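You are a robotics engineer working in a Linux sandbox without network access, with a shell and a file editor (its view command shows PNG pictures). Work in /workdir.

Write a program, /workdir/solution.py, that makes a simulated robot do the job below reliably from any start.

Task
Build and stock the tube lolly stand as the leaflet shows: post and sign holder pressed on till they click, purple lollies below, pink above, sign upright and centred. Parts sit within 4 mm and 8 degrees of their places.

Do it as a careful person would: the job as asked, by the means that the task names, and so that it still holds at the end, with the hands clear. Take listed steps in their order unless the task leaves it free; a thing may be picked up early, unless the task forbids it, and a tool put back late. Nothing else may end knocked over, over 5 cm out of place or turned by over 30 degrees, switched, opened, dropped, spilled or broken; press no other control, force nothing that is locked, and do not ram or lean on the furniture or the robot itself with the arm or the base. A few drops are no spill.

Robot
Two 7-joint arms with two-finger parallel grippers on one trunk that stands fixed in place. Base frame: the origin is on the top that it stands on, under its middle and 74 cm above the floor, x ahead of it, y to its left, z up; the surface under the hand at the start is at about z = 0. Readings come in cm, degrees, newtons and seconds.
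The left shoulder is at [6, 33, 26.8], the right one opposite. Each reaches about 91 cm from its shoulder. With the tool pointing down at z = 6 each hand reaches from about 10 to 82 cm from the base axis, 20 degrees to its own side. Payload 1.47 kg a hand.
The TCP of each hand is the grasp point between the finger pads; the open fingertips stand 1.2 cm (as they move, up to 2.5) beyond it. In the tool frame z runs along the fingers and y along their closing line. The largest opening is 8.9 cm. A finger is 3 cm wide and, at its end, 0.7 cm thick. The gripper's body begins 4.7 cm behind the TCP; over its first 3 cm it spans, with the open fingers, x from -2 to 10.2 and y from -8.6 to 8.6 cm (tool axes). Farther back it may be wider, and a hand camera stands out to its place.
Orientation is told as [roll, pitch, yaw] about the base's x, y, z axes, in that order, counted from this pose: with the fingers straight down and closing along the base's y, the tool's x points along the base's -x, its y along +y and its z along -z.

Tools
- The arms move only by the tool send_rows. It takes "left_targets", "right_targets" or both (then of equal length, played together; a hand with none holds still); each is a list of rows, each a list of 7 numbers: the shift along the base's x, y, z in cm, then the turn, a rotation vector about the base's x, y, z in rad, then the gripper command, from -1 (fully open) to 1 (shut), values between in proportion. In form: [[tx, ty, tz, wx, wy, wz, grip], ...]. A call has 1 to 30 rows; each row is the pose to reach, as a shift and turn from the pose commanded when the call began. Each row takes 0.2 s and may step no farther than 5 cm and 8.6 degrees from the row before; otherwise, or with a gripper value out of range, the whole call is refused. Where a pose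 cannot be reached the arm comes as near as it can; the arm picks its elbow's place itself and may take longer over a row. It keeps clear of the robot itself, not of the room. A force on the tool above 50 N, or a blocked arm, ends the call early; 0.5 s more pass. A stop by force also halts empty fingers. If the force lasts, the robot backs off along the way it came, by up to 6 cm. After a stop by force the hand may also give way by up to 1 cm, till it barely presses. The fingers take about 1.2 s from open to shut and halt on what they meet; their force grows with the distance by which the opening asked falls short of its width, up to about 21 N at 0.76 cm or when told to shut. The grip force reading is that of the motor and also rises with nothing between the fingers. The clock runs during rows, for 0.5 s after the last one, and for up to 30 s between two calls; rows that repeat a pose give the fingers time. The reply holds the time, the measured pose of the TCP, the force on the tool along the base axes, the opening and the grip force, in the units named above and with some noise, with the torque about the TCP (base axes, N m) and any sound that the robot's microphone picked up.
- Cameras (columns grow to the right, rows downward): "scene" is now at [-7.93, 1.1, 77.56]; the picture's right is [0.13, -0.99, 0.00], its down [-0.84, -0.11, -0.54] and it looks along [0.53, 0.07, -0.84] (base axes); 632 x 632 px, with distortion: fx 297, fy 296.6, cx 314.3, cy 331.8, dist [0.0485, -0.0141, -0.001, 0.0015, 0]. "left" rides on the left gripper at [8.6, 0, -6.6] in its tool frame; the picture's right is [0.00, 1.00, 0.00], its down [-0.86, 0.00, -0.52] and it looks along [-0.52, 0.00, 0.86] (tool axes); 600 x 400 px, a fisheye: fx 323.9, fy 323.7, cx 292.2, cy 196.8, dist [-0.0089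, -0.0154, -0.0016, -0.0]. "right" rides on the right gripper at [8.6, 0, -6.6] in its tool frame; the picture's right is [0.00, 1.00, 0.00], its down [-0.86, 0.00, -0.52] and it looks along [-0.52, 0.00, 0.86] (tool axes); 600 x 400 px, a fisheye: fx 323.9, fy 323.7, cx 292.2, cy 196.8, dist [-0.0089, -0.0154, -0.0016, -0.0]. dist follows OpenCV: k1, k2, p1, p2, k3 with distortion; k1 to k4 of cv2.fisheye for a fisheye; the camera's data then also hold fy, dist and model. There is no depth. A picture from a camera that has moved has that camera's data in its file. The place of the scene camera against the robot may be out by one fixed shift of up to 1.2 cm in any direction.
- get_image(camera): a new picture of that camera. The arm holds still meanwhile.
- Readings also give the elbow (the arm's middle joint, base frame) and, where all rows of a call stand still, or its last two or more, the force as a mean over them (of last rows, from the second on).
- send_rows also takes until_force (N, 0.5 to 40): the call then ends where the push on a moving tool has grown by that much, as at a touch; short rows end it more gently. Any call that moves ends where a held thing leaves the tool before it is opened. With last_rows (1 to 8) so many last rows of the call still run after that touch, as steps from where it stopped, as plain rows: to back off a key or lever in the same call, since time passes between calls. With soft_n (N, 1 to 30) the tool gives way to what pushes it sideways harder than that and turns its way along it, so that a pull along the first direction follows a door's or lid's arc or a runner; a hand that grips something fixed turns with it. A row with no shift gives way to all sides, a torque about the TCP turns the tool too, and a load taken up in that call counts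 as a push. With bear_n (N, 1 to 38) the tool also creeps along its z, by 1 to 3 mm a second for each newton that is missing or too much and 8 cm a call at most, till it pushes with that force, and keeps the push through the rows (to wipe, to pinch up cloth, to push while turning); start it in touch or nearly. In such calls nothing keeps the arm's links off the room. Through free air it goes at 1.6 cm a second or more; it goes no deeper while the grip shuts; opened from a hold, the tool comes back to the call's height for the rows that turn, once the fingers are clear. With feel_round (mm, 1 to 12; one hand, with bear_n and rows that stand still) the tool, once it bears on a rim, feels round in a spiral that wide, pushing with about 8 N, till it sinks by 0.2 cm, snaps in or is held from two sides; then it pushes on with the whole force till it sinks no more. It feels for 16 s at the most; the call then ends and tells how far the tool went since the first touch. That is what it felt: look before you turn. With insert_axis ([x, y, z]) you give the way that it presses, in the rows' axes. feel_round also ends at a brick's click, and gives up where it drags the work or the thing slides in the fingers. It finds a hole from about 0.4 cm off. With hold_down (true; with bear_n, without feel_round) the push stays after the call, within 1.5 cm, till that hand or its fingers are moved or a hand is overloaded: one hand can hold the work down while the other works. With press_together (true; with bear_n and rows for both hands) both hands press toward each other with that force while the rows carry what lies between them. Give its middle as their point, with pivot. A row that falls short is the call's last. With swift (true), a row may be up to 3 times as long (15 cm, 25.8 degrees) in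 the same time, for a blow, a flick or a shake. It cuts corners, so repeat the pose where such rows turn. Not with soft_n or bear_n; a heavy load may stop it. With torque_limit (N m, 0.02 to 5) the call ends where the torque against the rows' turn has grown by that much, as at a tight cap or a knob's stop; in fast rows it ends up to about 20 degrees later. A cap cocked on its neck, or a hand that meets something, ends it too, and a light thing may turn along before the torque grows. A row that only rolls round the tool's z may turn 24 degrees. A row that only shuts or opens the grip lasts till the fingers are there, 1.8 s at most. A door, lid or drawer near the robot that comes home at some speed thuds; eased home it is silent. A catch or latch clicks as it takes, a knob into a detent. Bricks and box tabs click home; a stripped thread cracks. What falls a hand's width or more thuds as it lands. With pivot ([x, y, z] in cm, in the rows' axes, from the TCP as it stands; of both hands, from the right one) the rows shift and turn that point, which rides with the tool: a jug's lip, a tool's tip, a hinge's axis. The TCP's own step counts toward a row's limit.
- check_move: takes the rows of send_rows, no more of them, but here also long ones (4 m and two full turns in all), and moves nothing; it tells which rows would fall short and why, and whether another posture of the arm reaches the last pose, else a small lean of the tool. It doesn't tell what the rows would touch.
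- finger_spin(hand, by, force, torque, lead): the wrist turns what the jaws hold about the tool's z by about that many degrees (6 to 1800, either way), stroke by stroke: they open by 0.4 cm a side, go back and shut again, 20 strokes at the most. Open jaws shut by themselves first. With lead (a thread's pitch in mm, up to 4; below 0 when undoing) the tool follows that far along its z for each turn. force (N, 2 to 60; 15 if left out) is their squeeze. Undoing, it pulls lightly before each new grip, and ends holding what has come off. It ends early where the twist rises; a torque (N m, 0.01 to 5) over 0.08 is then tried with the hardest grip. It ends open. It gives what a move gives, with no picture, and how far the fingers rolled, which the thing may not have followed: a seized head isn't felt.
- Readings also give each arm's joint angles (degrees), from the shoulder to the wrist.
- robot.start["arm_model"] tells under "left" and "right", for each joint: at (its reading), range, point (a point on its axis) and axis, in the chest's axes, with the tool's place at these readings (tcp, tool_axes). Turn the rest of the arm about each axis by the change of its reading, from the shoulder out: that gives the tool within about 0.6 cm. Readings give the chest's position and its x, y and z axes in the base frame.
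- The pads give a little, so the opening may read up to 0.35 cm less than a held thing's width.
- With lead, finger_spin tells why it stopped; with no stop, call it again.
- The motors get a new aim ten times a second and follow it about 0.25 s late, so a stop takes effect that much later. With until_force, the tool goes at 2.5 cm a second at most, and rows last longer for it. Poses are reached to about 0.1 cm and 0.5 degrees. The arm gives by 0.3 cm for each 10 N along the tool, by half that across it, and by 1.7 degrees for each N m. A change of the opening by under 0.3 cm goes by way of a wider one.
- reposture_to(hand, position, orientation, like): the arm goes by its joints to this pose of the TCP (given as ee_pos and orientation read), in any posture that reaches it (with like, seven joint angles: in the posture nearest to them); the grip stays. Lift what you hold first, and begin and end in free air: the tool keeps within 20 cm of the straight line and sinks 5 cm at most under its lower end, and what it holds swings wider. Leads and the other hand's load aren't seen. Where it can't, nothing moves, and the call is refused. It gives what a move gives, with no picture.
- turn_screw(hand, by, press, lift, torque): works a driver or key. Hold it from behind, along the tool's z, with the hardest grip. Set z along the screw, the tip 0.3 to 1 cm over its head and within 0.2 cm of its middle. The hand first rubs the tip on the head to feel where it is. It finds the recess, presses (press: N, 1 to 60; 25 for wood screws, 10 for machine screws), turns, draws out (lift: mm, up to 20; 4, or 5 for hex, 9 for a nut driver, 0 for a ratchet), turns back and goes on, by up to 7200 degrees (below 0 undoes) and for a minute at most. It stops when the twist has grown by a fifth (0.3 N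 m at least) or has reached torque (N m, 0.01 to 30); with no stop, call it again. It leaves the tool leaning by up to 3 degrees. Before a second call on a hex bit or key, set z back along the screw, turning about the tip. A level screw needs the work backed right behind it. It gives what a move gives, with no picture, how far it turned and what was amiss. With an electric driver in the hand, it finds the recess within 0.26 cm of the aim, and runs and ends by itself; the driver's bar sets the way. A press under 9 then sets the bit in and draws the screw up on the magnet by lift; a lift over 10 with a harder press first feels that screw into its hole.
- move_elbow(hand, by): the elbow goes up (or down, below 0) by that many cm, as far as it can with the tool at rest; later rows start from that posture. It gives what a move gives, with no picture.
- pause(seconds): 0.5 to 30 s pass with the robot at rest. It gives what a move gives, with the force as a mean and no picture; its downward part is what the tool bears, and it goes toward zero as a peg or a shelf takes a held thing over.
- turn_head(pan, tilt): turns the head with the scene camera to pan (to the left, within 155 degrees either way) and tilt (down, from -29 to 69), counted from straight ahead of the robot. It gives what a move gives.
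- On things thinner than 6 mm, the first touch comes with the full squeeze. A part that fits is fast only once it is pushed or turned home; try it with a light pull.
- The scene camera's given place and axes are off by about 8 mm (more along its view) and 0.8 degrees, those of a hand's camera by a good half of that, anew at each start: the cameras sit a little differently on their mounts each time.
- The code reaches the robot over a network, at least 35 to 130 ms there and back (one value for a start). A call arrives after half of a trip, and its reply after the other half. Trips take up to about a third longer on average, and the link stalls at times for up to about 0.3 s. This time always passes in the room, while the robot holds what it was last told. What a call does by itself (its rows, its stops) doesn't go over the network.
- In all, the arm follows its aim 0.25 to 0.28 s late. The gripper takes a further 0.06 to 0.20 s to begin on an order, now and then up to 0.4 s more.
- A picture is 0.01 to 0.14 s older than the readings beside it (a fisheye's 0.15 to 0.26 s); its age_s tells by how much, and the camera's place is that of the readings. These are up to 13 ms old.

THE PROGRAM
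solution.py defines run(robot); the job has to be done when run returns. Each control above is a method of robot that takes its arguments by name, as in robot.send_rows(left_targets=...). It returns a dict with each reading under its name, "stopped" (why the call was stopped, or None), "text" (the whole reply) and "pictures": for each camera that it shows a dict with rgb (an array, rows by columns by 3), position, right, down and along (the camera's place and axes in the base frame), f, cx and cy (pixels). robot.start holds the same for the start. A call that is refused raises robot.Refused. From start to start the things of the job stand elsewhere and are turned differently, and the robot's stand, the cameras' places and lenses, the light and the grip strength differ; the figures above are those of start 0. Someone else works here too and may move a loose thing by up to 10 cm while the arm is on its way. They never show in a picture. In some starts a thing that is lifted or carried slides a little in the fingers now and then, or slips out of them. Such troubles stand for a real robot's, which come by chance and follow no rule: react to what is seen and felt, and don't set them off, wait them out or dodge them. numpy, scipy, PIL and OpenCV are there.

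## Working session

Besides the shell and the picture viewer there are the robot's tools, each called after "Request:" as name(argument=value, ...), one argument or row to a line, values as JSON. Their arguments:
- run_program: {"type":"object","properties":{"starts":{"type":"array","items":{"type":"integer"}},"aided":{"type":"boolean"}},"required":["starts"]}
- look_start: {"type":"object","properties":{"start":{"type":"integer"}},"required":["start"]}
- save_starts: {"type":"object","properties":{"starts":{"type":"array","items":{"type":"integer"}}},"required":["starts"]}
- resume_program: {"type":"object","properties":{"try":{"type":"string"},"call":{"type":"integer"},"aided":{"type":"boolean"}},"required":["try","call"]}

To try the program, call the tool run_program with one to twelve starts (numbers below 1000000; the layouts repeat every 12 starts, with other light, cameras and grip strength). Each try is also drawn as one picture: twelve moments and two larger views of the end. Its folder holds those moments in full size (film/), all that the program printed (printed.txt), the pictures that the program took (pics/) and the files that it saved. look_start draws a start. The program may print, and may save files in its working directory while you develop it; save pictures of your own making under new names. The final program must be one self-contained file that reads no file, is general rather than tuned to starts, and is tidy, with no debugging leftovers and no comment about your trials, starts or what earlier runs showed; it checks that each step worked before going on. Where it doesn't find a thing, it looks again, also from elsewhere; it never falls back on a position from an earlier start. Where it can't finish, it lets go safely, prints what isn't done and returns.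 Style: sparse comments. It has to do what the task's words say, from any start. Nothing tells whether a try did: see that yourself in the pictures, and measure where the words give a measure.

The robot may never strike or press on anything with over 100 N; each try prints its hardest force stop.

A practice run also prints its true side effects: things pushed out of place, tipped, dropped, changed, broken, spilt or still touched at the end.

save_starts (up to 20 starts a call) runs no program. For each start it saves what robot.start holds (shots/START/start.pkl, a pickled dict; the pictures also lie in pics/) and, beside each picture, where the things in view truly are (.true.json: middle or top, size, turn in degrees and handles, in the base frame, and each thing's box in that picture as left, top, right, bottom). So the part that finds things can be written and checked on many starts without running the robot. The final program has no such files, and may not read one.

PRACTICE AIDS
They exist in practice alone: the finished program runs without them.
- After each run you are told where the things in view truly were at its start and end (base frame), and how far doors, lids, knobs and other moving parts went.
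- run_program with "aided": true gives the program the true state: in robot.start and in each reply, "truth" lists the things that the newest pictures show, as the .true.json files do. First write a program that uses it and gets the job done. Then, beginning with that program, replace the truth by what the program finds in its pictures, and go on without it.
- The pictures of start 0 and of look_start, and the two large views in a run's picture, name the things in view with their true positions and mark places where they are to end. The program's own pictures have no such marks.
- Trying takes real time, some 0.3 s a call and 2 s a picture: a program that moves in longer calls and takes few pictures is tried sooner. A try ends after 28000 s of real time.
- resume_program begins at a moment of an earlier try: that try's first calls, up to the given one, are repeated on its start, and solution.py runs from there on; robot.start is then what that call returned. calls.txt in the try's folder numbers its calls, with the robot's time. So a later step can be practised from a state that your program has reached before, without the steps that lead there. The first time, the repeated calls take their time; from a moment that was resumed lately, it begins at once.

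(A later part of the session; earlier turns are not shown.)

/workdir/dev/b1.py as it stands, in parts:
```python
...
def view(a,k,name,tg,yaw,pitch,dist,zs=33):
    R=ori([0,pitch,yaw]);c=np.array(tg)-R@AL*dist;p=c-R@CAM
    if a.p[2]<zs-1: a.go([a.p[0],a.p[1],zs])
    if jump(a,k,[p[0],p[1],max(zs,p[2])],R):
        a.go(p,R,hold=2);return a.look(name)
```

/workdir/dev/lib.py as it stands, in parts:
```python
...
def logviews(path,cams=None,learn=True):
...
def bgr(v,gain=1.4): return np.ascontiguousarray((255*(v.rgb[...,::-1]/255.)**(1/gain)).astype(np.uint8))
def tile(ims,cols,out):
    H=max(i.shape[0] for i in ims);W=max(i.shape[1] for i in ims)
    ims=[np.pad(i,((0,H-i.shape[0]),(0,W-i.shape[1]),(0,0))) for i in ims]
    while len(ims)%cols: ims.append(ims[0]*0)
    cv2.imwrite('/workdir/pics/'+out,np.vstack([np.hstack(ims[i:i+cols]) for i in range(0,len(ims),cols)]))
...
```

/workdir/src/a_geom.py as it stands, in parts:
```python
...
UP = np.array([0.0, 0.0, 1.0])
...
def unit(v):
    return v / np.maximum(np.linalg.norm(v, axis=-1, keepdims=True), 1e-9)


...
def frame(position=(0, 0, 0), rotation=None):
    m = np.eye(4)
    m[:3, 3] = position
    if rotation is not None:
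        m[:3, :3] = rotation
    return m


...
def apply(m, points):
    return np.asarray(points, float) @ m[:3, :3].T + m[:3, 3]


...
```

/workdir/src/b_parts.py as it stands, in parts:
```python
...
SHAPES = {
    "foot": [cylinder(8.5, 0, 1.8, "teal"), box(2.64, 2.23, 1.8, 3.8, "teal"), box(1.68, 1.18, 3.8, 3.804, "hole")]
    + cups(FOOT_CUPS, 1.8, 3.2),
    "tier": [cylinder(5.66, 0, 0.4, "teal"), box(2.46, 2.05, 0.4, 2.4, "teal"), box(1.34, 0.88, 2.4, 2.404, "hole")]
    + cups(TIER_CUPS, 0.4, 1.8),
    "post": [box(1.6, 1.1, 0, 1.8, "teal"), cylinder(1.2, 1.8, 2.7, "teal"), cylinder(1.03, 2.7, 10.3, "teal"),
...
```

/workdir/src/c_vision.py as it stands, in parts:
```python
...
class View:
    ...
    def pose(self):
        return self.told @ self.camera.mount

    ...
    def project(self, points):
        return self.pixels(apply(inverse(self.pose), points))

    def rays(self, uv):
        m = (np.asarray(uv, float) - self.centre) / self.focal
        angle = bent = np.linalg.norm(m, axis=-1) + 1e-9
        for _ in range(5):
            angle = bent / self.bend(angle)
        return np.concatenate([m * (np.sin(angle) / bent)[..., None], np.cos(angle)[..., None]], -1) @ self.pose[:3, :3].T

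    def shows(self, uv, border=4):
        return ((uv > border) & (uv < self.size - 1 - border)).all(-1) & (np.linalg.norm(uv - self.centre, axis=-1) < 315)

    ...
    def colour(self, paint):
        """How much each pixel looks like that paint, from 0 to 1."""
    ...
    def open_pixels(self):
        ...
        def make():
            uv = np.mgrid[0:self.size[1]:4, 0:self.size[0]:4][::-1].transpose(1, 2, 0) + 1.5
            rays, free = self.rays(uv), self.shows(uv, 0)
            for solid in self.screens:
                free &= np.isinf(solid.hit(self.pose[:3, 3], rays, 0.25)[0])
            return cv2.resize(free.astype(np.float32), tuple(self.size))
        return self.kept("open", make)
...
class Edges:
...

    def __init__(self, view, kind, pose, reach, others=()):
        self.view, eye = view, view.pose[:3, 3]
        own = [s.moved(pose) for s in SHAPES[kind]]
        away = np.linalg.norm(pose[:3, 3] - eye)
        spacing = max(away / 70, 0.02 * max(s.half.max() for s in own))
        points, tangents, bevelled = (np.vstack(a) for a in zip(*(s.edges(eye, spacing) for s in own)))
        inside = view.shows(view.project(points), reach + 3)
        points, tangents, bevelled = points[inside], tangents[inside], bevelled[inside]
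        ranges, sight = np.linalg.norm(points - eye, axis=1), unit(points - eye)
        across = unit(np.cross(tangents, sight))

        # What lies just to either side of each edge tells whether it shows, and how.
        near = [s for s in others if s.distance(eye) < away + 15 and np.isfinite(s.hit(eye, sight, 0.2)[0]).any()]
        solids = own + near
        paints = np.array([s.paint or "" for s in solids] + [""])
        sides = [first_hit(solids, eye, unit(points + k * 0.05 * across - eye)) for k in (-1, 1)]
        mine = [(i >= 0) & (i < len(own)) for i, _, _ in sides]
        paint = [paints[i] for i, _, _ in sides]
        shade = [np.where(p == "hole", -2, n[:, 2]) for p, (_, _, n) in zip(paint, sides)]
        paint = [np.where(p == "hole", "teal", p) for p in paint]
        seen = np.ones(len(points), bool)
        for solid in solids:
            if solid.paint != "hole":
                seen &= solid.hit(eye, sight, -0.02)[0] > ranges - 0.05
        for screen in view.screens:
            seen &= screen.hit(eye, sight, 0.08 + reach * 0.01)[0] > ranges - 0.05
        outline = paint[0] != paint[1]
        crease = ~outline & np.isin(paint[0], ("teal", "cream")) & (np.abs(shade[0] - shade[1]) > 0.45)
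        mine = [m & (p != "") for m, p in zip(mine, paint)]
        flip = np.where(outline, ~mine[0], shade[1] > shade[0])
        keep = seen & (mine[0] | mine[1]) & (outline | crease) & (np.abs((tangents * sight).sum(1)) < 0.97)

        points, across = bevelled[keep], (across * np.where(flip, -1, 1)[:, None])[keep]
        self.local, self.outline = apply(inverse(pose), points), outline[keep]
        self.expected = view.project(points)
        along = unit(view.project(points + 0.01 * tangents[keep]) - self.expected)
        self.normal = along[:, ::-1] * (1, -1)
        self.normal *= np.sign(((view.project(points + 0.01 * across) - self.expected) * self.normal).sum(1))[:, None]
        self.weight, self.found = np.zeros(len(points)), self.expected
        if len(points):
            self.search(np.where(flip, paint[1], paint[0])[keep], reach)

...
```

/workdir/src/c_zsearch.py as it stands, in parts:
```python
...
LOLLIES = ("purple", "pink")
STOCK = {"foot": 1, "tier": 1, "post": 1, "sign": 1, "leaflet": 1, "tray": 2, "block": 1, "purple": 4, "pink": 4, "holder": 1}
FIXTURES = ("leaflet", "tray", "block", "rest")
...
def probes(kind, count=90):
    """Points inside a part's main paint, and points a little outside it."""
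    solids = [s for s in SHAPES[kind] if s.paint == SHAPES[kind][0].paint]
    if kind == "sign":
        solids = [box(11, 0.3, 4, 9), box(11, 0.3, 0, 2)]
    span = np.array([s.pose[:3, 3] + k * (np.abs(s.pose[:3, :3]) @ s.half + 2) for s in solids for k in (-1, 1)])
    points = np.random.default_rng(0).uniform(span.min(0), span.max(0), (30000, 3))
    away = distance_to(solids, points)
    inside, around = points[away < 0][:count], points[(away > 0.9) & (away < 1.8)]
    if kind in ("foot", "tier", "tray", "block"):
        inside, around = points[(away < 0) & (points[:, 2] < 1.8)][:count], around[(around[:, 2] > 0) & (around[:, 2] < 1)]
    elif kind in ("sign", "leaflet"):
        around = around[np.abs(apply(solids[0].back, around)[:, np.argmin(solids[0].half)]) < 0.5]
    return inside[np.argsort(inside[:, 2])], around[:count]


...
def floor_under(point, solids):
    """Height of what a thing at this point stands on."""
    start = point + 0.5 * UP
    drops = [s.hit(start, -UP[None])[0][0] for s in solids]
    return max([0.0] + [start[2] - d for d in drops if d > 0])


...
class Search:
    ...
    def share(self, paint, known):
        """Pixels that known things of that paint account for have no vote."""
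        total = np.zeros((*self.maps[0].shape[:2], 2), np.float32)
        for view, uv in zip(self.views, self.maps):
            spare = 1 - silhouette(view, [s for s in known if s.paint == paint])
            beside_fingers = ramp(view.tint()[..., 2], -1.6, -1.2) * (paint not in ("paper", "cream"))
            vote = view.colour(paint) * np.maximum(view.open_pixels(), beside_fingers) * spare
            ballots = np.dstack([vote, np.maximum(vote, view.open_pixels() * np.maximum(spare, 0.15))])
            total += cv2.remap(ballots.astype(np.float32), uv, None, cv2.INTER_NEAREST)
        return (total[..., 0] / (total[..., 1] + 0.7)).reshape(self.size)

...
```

```bash
cd /workdir && cat > src/a2_solid.py <<'EOF'


def axes_along(z, towards_x=(1.0, 0.013, 0.007)):
    z = unit(np.asarray(z, float))
    y = unit(np.cross(z, towards_x))
    return np.column_stack([np.cross(y, z), y, z])


def line_points(middle, axis, half, spacing):
    """Rows of point, tangent and point again along a straight edge."""
    reach = half - 0.12
    steps = np.linspace(-reach, reach, 2 + int(2 * reach / spacing) if reach > 0.05 else 0)[:, None]
    tangent = np.eye(3)[axis] + 0 * steps
    return np.stack([middle + steps * tangent, tangent, middle + steps * tangent], 1)


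@functools.cache
def fixed_edges(half, round_, bevel, spacing):
    if not round_:
        return np.vstack([line_points(np.insert(signs, axis, 0) * half, axis, half[axis], spacing)
                          for axis in range(3) for signs in itertools.product((-1, 1), repeat=2)])
    angle = np.linspace(0, 2 * np.pi, max(16, int(2 * np.pi * half[0] / spacing)), endpoint=False)
    out = np.c_[np.cos(angle), np.sin(angle), 0 * angle]
    rims = [(half[0] * out + end * half[2] * UP, bevel * (end > 0) * (out + UP)) for end in (-1, 1)]
    return np.vstack([np.stack([rim, np.cross(UP, out), rim - cut], 1) for rim, cut in rims])


class Solid:
    """A box, or a cylinder about its own z whose top may be bevelled."""

    def __init__(self, pose, half, round_=False, paint=None, bevel=0.0):
        self.centre, self.axes = pose[:3, 3], pose[:3, :3]
        self.pose, self.half, self.round, self.paint, self.bevel = pose, np.asarray(half, float), round_, paint, bevel

    def moved(self, m):
        return Solid(m @ self.pose, self.half, self.round, self.paint, self.bevel)

    def local(self, points):
        return (points - self.centre) @ self.axes

    def distance(self, points):
        p = np.abs(self.local(points)).T
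        d = np.array([np.hypot(p[0], p[1]) - self.half[0], p[2] - self.half[2]] if self.round else
                     [p[i] - self.half[i] for i in range(3)])
        return (np.sqrt((np.maximum(d, 0) ** 2).sum(0)) + np.minimum(d.max(0), 0)).T

    def hit(self, eye, rays, slack=0.0):
        """Range at which rays meet the solid, inf where they miss."""
        o, d, half = self.local(eye), self.axes.T @ rays.T + 1e-9, self.half + slack
        middle, span = -o[:, None] / d, np.abs(half[:, None] / d)
        if self.round:
            level = d[0] ** 2 + d[1] ** 2
            middle[:2] = -(o[:2] @ d[:2]) / level
            chord = middle[0] ** 2 - (o[:2] @ o[:2] - half[0] ** 2) / level
            span[:2] = np.sign(chord) * np.sqrt(np.abs(chord))
        enter, leave = (middle - span).max(0), (middle + span).min(0)
        return np.where((enter < leave) & (leave > 0), enter, np.inf)

    def upness(self, points):
        """Upward part of the surface's normal at points on it."""
        p = self.local(points)
        face = (np.abs(p) - self.half).argmax(1)
        normal = np.eye(3)[face] * np.sign(p)
        if self.round:
            side = np.hypot(p[:, 0], p[:, 1]) - self.half[0] > np.abs(p[:, 2]) - self.half[2]
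            normal = np.where(side[:, None], unit(p * (1, 1, 0)), np.sign(p) * UP)
        return normal @ self.axes[2]

    def edges(self, eye, spacing):
        """Points and tangents along the edges and the outline, and the points as a bevel leaves them."""
        rows, o = [fixed_edges(tuple(self.half), self.round, self.bevel, spacing)], self.local(eye)
        if self.round and np.hypot(o[0], o[1]) > self.half[0]:
            for side in (-1, 1):
                a = np.arctan2(o[1], o[0]) + side * np.arccos(self.half[0] / np.hypot(o[0], o[1]))
                rows.append(line_points(self.half[0] * np.array([np.cos(a), np.sin(a), 0]), 2, self.half[2], spacing))
        rows = np.vstack(rows) @ self.axes.T
        return rows[:, 0] + self.centre, rows[:, 1], rows[:, 2] + self.centre


def box(length, width, bottom, top, paint=None, x=0.0, y=0.0):
    return Solid(frame((x, y, (bottom + top) / 2)), (length / 2, width / 2, (top - bottom) / 2), False, paint)


def cylinder(radius, bottom, top, paint=None, x=0.0, y=0.0, bevel=0.0):
    return Solid(frame((x, y, (bottom + top) / 2)), (radius, radius, (top - bottom) / 2), True, paint, bevel)


def rod(a, b, radius):
    a, b = np.asarray(a, float), np.asarray(b, float)
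    return Solid(frame((a + b) / 2, axes_along(b - a)), (radius, radius, np.linalg.norm(b - a) / 2), True)


def distance_to(solids, points):
    return np.min([s.distance(points) for s in solids], 0)


def in_line(solids, eye, rays):
    """The solids that the rays come near."""
    if not solids or not len(rays):
        return []
    towards = np.array([s.centre for s in solids]) - eye
    sizes = np.linalg.norm([s.half for s in solids], axis=1) + 0.3
    along = np.maximum((towards @ rays.T).max(1), 0)
    return [s for s, near in zip(solids, (towards ** 2).sum(1) - along ** 2 < sizes ** 2) if near]


def first_hit(solids, eye, rays):
    """Index of the solid that each ray meets first (-1 for none), and how far the surface there faces up."""
    ranges = np.array([s.hit(eye, rays) for s in solids])
    index, upness = np.where(np.isfinite(ranges.min(0)), ranges.argmin(0), -1), np.zeros(len(rays))
    for i in set(index) - {-1}:
        rows = index == i
        upness[rows] = solids[i].upness(eye + rays[rows] * ranges[i, rows, None])
    return index, upness
EOF
python3 - <<'EOF'
p='/workdir/src/c_vision.py';s=open(p).read()
old=s[s.index("    def __init__(self, view, kind, pose, reach, others=()):"):s.index("        self.local, self.outline")]
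s=s.replace(old,'''    def __init__(self, view, kind, pose, reach, others=()):
        self.view, eye = view, view.pose[:3, 3]
        own = [s.moved(pose) for s in SHAPES[kind]]
        spacing = round(max(np.linalg.norm(own[0].centre - eye) / 70, 0.04 * own[0].half.max(), 0.2), 1)
        points, tangents, bevelled = (np.vstack(a) for a in zip(*(s.edges(eye, spacing) for s in own if s.paint)))
        ranges, sight = np.linalg.norm(points - eye, axis=1), unit(points - eye)
        solids = own + in_line(others, eye, sight)
        seen = view.shows(view.project(points), reach + 3) & (np.abs((tangents * sight).sum(1)) < 0.97)
        for solid in solids:
            if solid.paint != "hole":
                seen &= solid.hit(eye, sight, -0.02) > ranges - 0.05
        for screen in in_line(view.screens, eye, sight):
            seen &= screen.hit(eye, sight, 0.08 + reach * 0.01) > ranges - 0.05
        points, tangents, bevelled, sight = points[seen], tangents[seen], bevelled[seen], sight[seen]

        # What lies just to either side of each edge tells whether it shows, and how.
        across = unit(np.cross(tangents, sight))
        beside = unit(np.vstack([points - 0.05 * across, points + 0.05 * across]) - eye)
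        index, upness = (a.reshape(2, -1) for a in first_hit(solids, eye, beside))
        paint = np.array([s.paint or "" for s in solids] + [""])[index]
        shade = np.where(paint == "hole", -2, upness)
        paint = np.where(paint == "hole", "teal", paint)
        mine = (index < len(own)) & (paint != "")
        outline = paint[0] != paint[1]
        crease = ~outline & np.isin(paint[0], ("teal", "cream")) & (np.abs(shade[0] - shade[1]) > 0.45)
        flip = np.where(outline, ~mine[0], shade[1] > shade[0])
        keep = mine.any(0) & (outline | crease)

        points, across = bevelled[keep], (across * np.where(flip, -1, 1)[:, None])[keep]
''')
s=s.replace("""            rays, free = self.rays(uv), self.shows(uv, 0)
            for solid in self.screens:
                free &= np.isinf(solid.hit(self.pose[:3, 3], rays, 0.25)[0])
""","""            rays, free = self.rays(uv).reshape(-1, 3), self.shows(uv, 0)
            for solid in in_line(self.screens, self.pose[:3, 3], rays):
                free &= np.isinf(solid.hit(self.pose[:3, 3], rays, 0.25)).reshape(free.shape)
""")
open(p,'w').write(s)
p='/workdir/src/c_zsearch.py';s=open(p).read()
s=s.replace("apply(solids[0].back, around)","solids[0].local(around)").replace("s.hit(start, -UP[None])[0][0]","s.hit(start, -UP[None])[0]")
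s=s.replace('STOCK = {"foot": 1, "tier": 1, "post": 1, "sign": 1, "leaflet": 1,','STOCK = {"leaflet": 1, "foot": 1, "tier": 1, "post": 1, "sign": 1,')
s=s.replace("if s.paint == paint])","if s.paint in (paint, \"paper\")])")
open(p,'w').write(s)
EOF
cat > /tmp/t10.py <<'EOF'
exec(open('/workdir/dev/lib.py').read())
ims=[]
for s in (7,8,11):
    V=logviews('006_start%d'%s)
    for i in (3,9):
        ims+=[bgr(V[i]),cv2.cvtColor((V[i].colour('paper')*255).astype(np.uint8),cv2.COLOR_GRAY2BGR)]
tile([cv2.resize(i,None,fx=.66,fy=.66) for i in ims],4,'a.png')
EOF
python3 /tmp/t10.py; DBG=sign,leaflet python3 /tmp/t9.py 1 11 | cut -c1-250
```

```text
       leaflet False 0.77 0.71 525 [58.55 14.23 13.3 ] 0 -1
       leaflet False 0.69 0.72 527 [58.54 14.22 13.3 ] 0 -1
       sign False 0.33 0.34 695 [29.21 -9.13  5.1 ] 0 57
       sign False 0.32 0.46 636 [29.39 -8.91  5.1 ] 0 58
1 t 6 20 leaf 0.71; foot 0.64; tier 0.63; post 0.54; sign 0.46; tray 0.61; tray 0.46; bloc 0.58; purp 0.90; purp 0.89; purp 0.90; purp 0.82; pink 0.90; pink 0.79; pink 0.79; pink 0.68; hold 0.60
       sign False 0.37 0.12 716 [ 51.67 -12.61   5.1 ] 0 89
       sign False 0.37 0.14 701 [51.02 -8.56  5.1 ] 0 97
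       sign True 0.35 0.10 872 [ 50.62 -12.67   2.03] 55 103
       sign True 0.34 0.15 768 [ 53.46 -10.4    2.43] 53 -51
       sign True 0.34 0.18 808 [ 54.35 -11.42   1.28] 69 -57
       sign True 0.33 0.19 277 [ 51.59 -10.75   4.59] 38 -119
       sign True 0.33 0.12 926 [ 50.93 -12.3    1.53] 52 99
       sign True 0.33 0.15 712 [ 53.99 -11.09   2.22] 51 -54
       sign True 0.33 0.12 710 [51.65 -9.59  2.81] 22 123
       sign True 0.32 0.12 535 [ 51.34 -12.11   4.42] 41 -131
11 t 5 17 leaflet MISSING; foot 0.69; tier 0.66; post 0.59 [  0.02   0.01  -0.05 -11.5    0.  ]; sign MISSING; tray 0.64; tray 0.58; bloc 0.59; purp 0.91; purp 0.89; purp 0.91; purp 0.86; pink 0.80; pink 0.91; pink 0.88; pink 0.77; hold 0.45
```

View /workdir/pics/a.png

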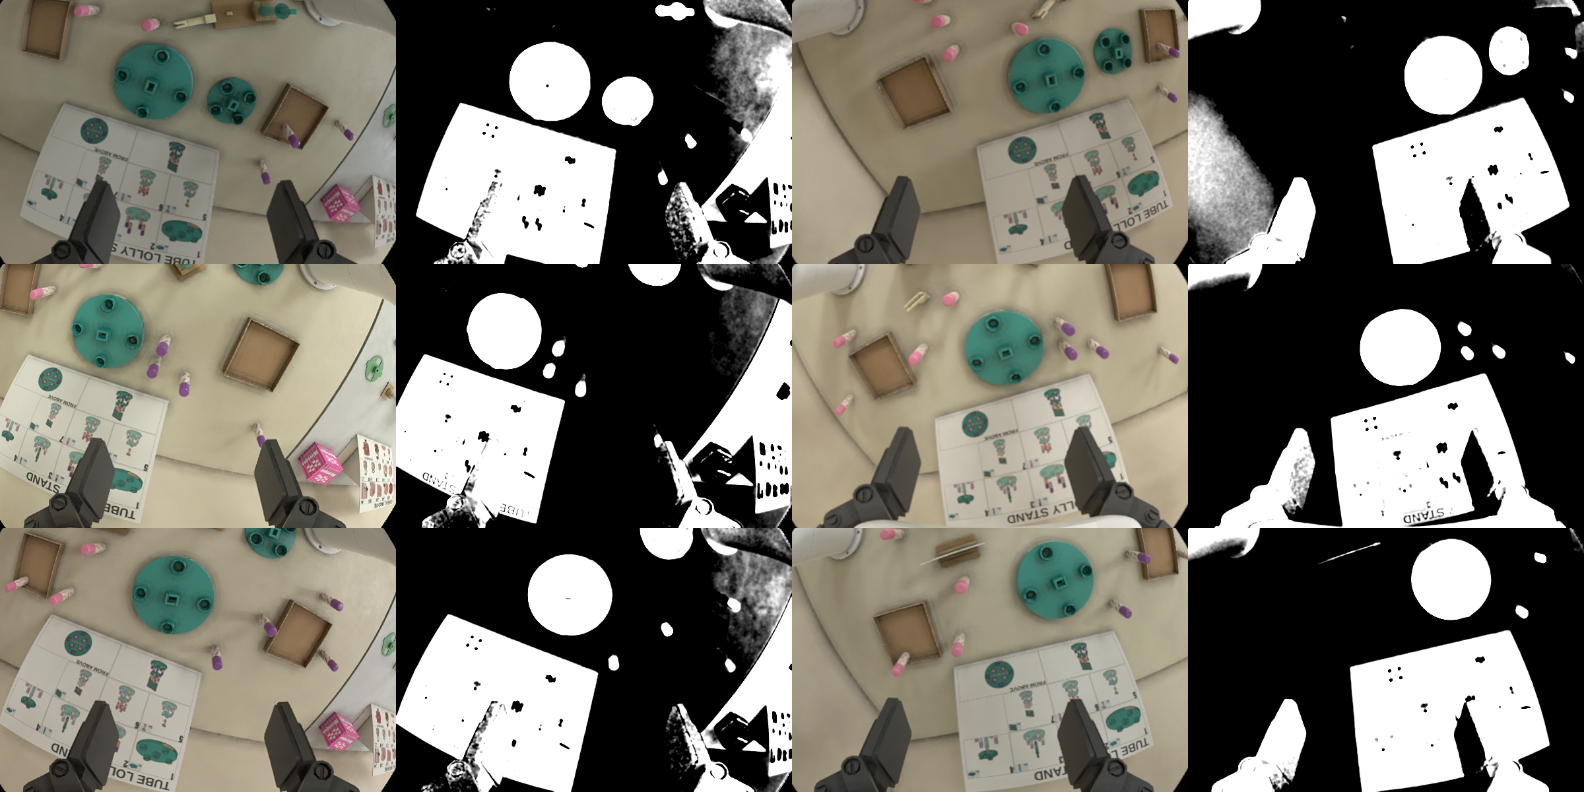

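```bash
cd /workdir && wc -l src/*.py dev/*.py && cat build.sh && cat src/a_geom.py src/a2_solid.py src/b_parts.py
```

```text
  114 src/a2_solid.py
   83 src/a_geom.py
   61 src/b_parts.py
  266 src/c_vision.py
  203 src/c_zsearch.py
  122 src/d_motion.py
  246 src/e_arm.py
  103 src/f_plan.py
   82 dev/b1.py
   32 dev/base0.py
   56 dev/dims.py
   38 dev/fake.py
   36 dev/kin0.py
   64 dev/lib.py
   32 dev/rec.py
   48 dev/v0.py
 1586 total
#!/bin/bash
# build.sh [extra files...]
cd /workdir
cat src/a_geom.py src/a2_solid.py $(ls src/[b-z]*.py) "$@" > solution.py
python3 -m py_compile solution.py && wc -l solution.py
"""Builds and stocks the tube lolly stand in the leaflet's order. Lengths in cm, base frame."""
import functools
import itertools

import cv2
import numpy as np
from scipy.spatial.distance import cdist
from scipy.spatial.transform import Rotation

HANDS = ("left", "right")
UP = np.array([0.0, 0.0, 1.0])
TOOL_DOWN = np.diag([-1.0, 1.0, -1.0])


# ---------------------------------------------------------------- geometry

def unit(v):
    return v / np.maximum(np.linalg.norm(v, axis=-1, keepdims=True), 1e-9)


def turn(axis, degrees):
    c, s = np.cos(np.radians(degrees)), np.sin(np.radians(degrees))
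    i, j = {"x": (1, 2), "y": (2, 0), "z": (0, 1)}[axis]
    m = np.eye(3)
    m[i, i], m[i, j], m[j, i], m[j, j] = c, -s, s, c
    return m


def frame(position=(0, 0, 0), rotation=None):
    m = np.eye(4)
    m[:3, 3] = position
    if rotation is not None:
        m[:3, :3] = rotation
    return m


def upright(x, y, z, yaw=0.0):
    return frame((x, y, z), turn("z", yaw))


def twist(v):
    """Frame from a shift and a rotation vector in degrees."""
    return frame(v[:3], cv2.Rodrigues(np.radians(np.asarray(v[3:], float)))[0])


def inverse(m):
    return frame(-m[:3, :3].T @ m[:3, 3], m[:3, :3].T)


def apply(m, points):
    return np.asarray(points, float) @ m[:3, :3].T + m[:3, 3]


def shifted(m, by):
    return frame(m[:3, 3] + np.asarray(by, float), m[:3, :3])


def rotvec(rotation):
    return Rotation.from_matrix(rotation).as_rotvec()


def yaw_of(m):
    return np.degrees(np.arctan2(m[1, 0], m[0, 0]))


def lean_of(m):
    return np.degrees(np.arccos(np.clip(m[2, 2], -1, 1)))


def wrap(angle, period=360.0):
    return (angle + period / 2) % period - period / 2


def gap(a, b):
    """Distance and angle between two frames."""
    return (np.linalg.norm(a[:3, 3] - b[:3, 3]),
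            np.degrees(np.linalg.norm(rotvec(a[:3, :3] @ b[:3, :3].T))))


def between(a, b, t):
    w = rotvec(b[:3, :3] @ a[:3, :3].T)
    return frame(a[:3, 3] + t * (b[:3, 3] - a[:3, 3]), cv2.Rodrigues(w * t)[0] @ a[:3, :3])



def axes_along(z, towards_x=(1.0, 0.013, 0.007)):
    z = unit(np.asarray(z, float))
    y = unit(np.cross(z, towards_x))
    return np.column_stack([np.cross(y, z), y, z])


def line_points(middle, axis, half, spacing):
    """Rows of point, tangent and point again along a straight edge."""
    reach = half - 0.12
    steps = np.linspace(-reach, reach, 2 + int(2 * reach / spacing) if reach > 0.05 else 0)[:, None]
    tangent = np.eye(3)[axis] + 0 * steps
    return np.stack([middle + steps * tangent, tangent, middle + steps * tangent], 1)


@functools.cache
def fixed_edges(half, round_, bevel, spacing):
    if not round_:
        return np.vstack([line_points(np.insert(signs, axis, 0) * half, axis, half[axis], spacing)
                          for axis in range(3) for signs in itertools.product((-1, 1), repeat=2)])
    angle = np.linspace(0, 2 * np.pi, max(16, int(2 * np.pi * half[0] / spacing)), endpoint=False)
    out = np.c_[np.cos(angle), np.sin(angle), 0 * angle]
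    rims = [(half[0] * out + end * half[2] * UP, bevel * (end > 0) * (out + UP)) for end in (-1, 1)]
    return np.vstack([np.stack([rim, np.cross(UP, out), rim - cut], 1) for rim, cut in rims])


class Solid:
    """A box, or a cylinder about its own z whose top may be bevelled."""

    def __init__(self, pose, half, round_=False, paint=None, bevel=0.0):
        self.centre, self.axes = pose[:3, 3], pose[:3, :3]
        self.pose, self.half, self.round, self.paint, self.bevel = pose, np.asarray(half, float), round_, paint, bevel

    def moved(self, m):
        return Solid(m @ self.pose, self.half, self.round, self.paint, self.bevel)

    def local(self, points):
        return (points - self.centre) @ self.axes

    def distance(self, points):
        p = np.abs(self.local(points)).T
        d = np.array([np.hypot(p[0], p[1]) - self.half[0], p[2] - self.half[2]] if self.round else
                     [p[i] - self.half[i] for i in range(3)])
        return (np.sqrt((np.maximum(d, 0) ** 2).sum(0)) + np.minimum(d.max(0), 0)).T

    def hit(self, eye, rays, slack=0.0):
        """Range at which rays meet the solid, inf where they miss."""
        o, d, half = self.local(eye), self.axes.T @ rays.T + 1e-9, self.half + slack
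        middle, span = -o[:, None] / d, np.abs(half[:, None] / d)
        if self.round:
            level = d[0] ** 2 + d[1] ** 2
            middle[:2] = -(o[:2] @ d[:2]) / level
            chord = middle[0] ** 2 - (o[:2] @ o[:2] - half[0] ** 2) / level
            span[:2] = np.sign(chord) * np.sqrt(np.abs(chord))
        enter, leave = (middle - span).max(0), (middle + span).min(0)
        return np.where((enter < leave) & (leave > 0), enter, np.inf)

    def upness(self, points):
        """Upward part of the surface's normal at points on it."""
        p = self.local(points)
        face = (np.abs(p) - self.half).argmax(1)
        normal = np.eye(3)[face] * np.sign(p)
        if self.round:
            side = np.hypot(p[:, 0], p[:, 1]) - self.half[0] > np.abs(p[:, 2]) - self.half[2]
            normal = np.where(side[:, None], unit(p * (1, 1, 0)), np.sign(p) * UP)
        return normal @ self.axes[2]

    def edges(self, eye, spacing):
        """Points and tangents along the edges and the outline, and the points as a bevel leaves them."""
        rows, o = [fixed_edges(tuple(self.half), self.round, self.bevel, spacing)], self.local(eye)
        if self.round and np.hypot(o[0], o[1]) > self.half[0]:
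            for side in (-1, 1):
                a = np.arctan2(o[1], o[0]) + side * np.arccos(self.half[0] / np.hypot(o[0], o[1]))
                rows.append(line_points(self.half[0] * np.array([np.cos(a), np.sin(a), 0]), 2, self.half[2], spacing))
        rows = np.vstack(rows) @ self.axes.T
        return rows[:, 0] + self.centre, rows[:, 1], rows[:, 2] + self.centre


def box(length, width, bottom, top, paint=None, x=0.0, y=0.0):
    return Solid(frame((x, y, (bottom + top) / 2)), (length / 2, width / 2, (top - bottom) / 2), False, paint)


def cylinder(radius, bottom, top, paint=None, x=0.0, y=0.0, bevel=0.0):
    return Solid(frame((x, y, (bottom + top) / 2)), (radius, radius, (top - bottom) / 2), True, paint, bevel)


def rod(a, b, radius):
    a, b = np.asarray(a, float), np.asarray(b, float)
    return Solid(frame((a + b) / 2, axes_along(b - a)), (radius, radius, np.linalg.norm(b - a) / 2), True)


def distance_to(solids, points):
    return np.min([s.distance(points) for s in solids], 0)


def in_line(solids, eye, rays):
    """The solids that the rays come near."""
    if not solids or not len(rays):
        return []
    towards = np.array([s.centre for s in solids]) - eye
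    sizes = np.linalg.norm([s.half for s in solids], axis=1) + 0.3
    along = np.maximum((towards @ rays.T).max(1), 0)
    return [s for s, near in zip(solids, (towards ** 2).sum(1) - along ** 2 < sizes ** 2) if near]


def first_hit(solids, eye, rays):
    """Index of the solid that each ray meets first (-1 for none), and how far the surface there faces up."""
    ranges = np.array([s.hit(eye, rays) for s in solids])
    index, upness = np.where(np.isfinite(ranges.min(0)), ranges.argmin(0), -1), np.zeros(len(rays))
    for i in set(index) - {-1}:
        rows = index == i
        upness[rows] = solids[i].upness(eye + rays[rows] * ranges[i, rows, None])
    return index, upness

# ---------------------------------------------------------------- the things

FOOT_CUPS = [6.6 * turn("z", a)[:2, 0] for a in (0, 90, 180, 270)]
TIER_CUPS = [4.1 * turn("z", a)[:2, 0] for a in (45, 135, 225, 315)]


def cups(places, bottom, top):
    return [s for x, y in places
            for s in (cylinder(1.41, bottom, top, "teal", x, y), cylinder(1.2, top, top + 0.004, "hole", x, y))]


def lolly(colour):
    return [cylinder(1.07, 5.25, 8.0, colour, bevel=0.07), cylinder(1.07, 0.0, 5.25)]


def leaflet():
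    board = Solid(frame((7.0, 0, 13.3), turn("y", 27.8)), (0.15, 21, 15), False, "paper")
    return [board]


SHAPES = {
    "foot": [cylinder(8.5, 0, 1.8, "teal"), box(2.64, 2.23, 1.8, 3.8, "teal"), box(1.68, 1.18, 3.8, 3.804, "hole")]
    + cups(FOOT_CUPS, 1.8, 3.2),
    "tier": [cylinder(5.66, 0, 0.4, "teal"), box(2.46, 2.05, 0.4, 2.4, "teal"), box(1.34, 0.88, 2.4, 2.404, "hole")]
    + cups(TIER_CUPS, 0.4, 1.8),
    "post": [box(1.6, 1.1, 0, 1.8, "teal"), cylinder(1.2, 1.8, 2.7, "teal"), cylinder(1.03, 2.7, 10.3, "teal"),
             cylinder(1.3, 10.3, 10.6, "teal"), box(1.25, 0.83, 10.6, 14.65, "teal")],
    "holder": [box(2.0, 1.6, 0, 1.97, "cream"), cylinder(0.6, 1.97, 5.8, "cream"), box(4.0, 1.18, 5.8, 7.8, "cream")],
    "sign": [box(11, 0.004, *span, "teal", y=y) for span in ((4.02, 9), (0, 2.0)) for y in (-0.15, 0.15)] + [box(11, 0.296, 0, 9)],
    "purple": lolly("purple"),
    "pink": lolly("pink"),
    "leaflet": leaflet(),
    "tray": [box(13.75, 13.75, 0, 0.4, "wood")]
    + [box(13.75, 0.4, 0.4, 2.2, "wood", y=6.68).moved(upright(0, 0, 0, yaw)) for yaw in (0, 90, 180, 270)],
    "block": [box(13, 6, 0, 0.8, "wood"), box(3.7, 3.3, 0.8, 2.6, "wood", x=-3.5), box(1.2, 0.8, 0.8, 2.3, "wood", x=3.5)],
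    "rest": [box(8, 5, 0, 0.6, "wood"), box(8, 2.0, 0.6, 2.0, "wood")],
}
SHAPES.update({"foot plate": SHAPES["foot"][:1], "tier plate": SHAPES["tier"][:1]})


class Part:
    def __init__(self, kind, pose):
        self.kind, self.pose, self.lost = kind, pose, False

    def solids(self, pose=None):
        return [s.moved(self.pose if pose is None else pose) for s in SHAPES[self.kind]]


TRUNK = [cylinder(4.8, 0, 5.5), cylinder(3.6, 5.5, 9), box(17.5, 5.4, 8.6, 11, x=-1.9),
         rod((-1, 0, 10), (-13, 0, 70), 2.0), box(14, 16, 66, 86, x=-10)]


def finger_solids(tool, width):
    tip, half = fingertip(width), width / 2
    return [s.moved(tool) for side in (-1, 1) for s in (
        box(3.1, 0.7, tip - 4.3, tip, y=side * (half + 0.35)),
        box(2.0, 0.6, tip - 4.3, tip - 1.0, y=side * (half + 1.0)),
        box(2.8, 2.0, tip - 5.6, tip - 3.7, y=side * (half + 1.0)),
        box(2.8, 5.0, -6.5, tip - 4.9, y=side * (half + 2.5)))]
```

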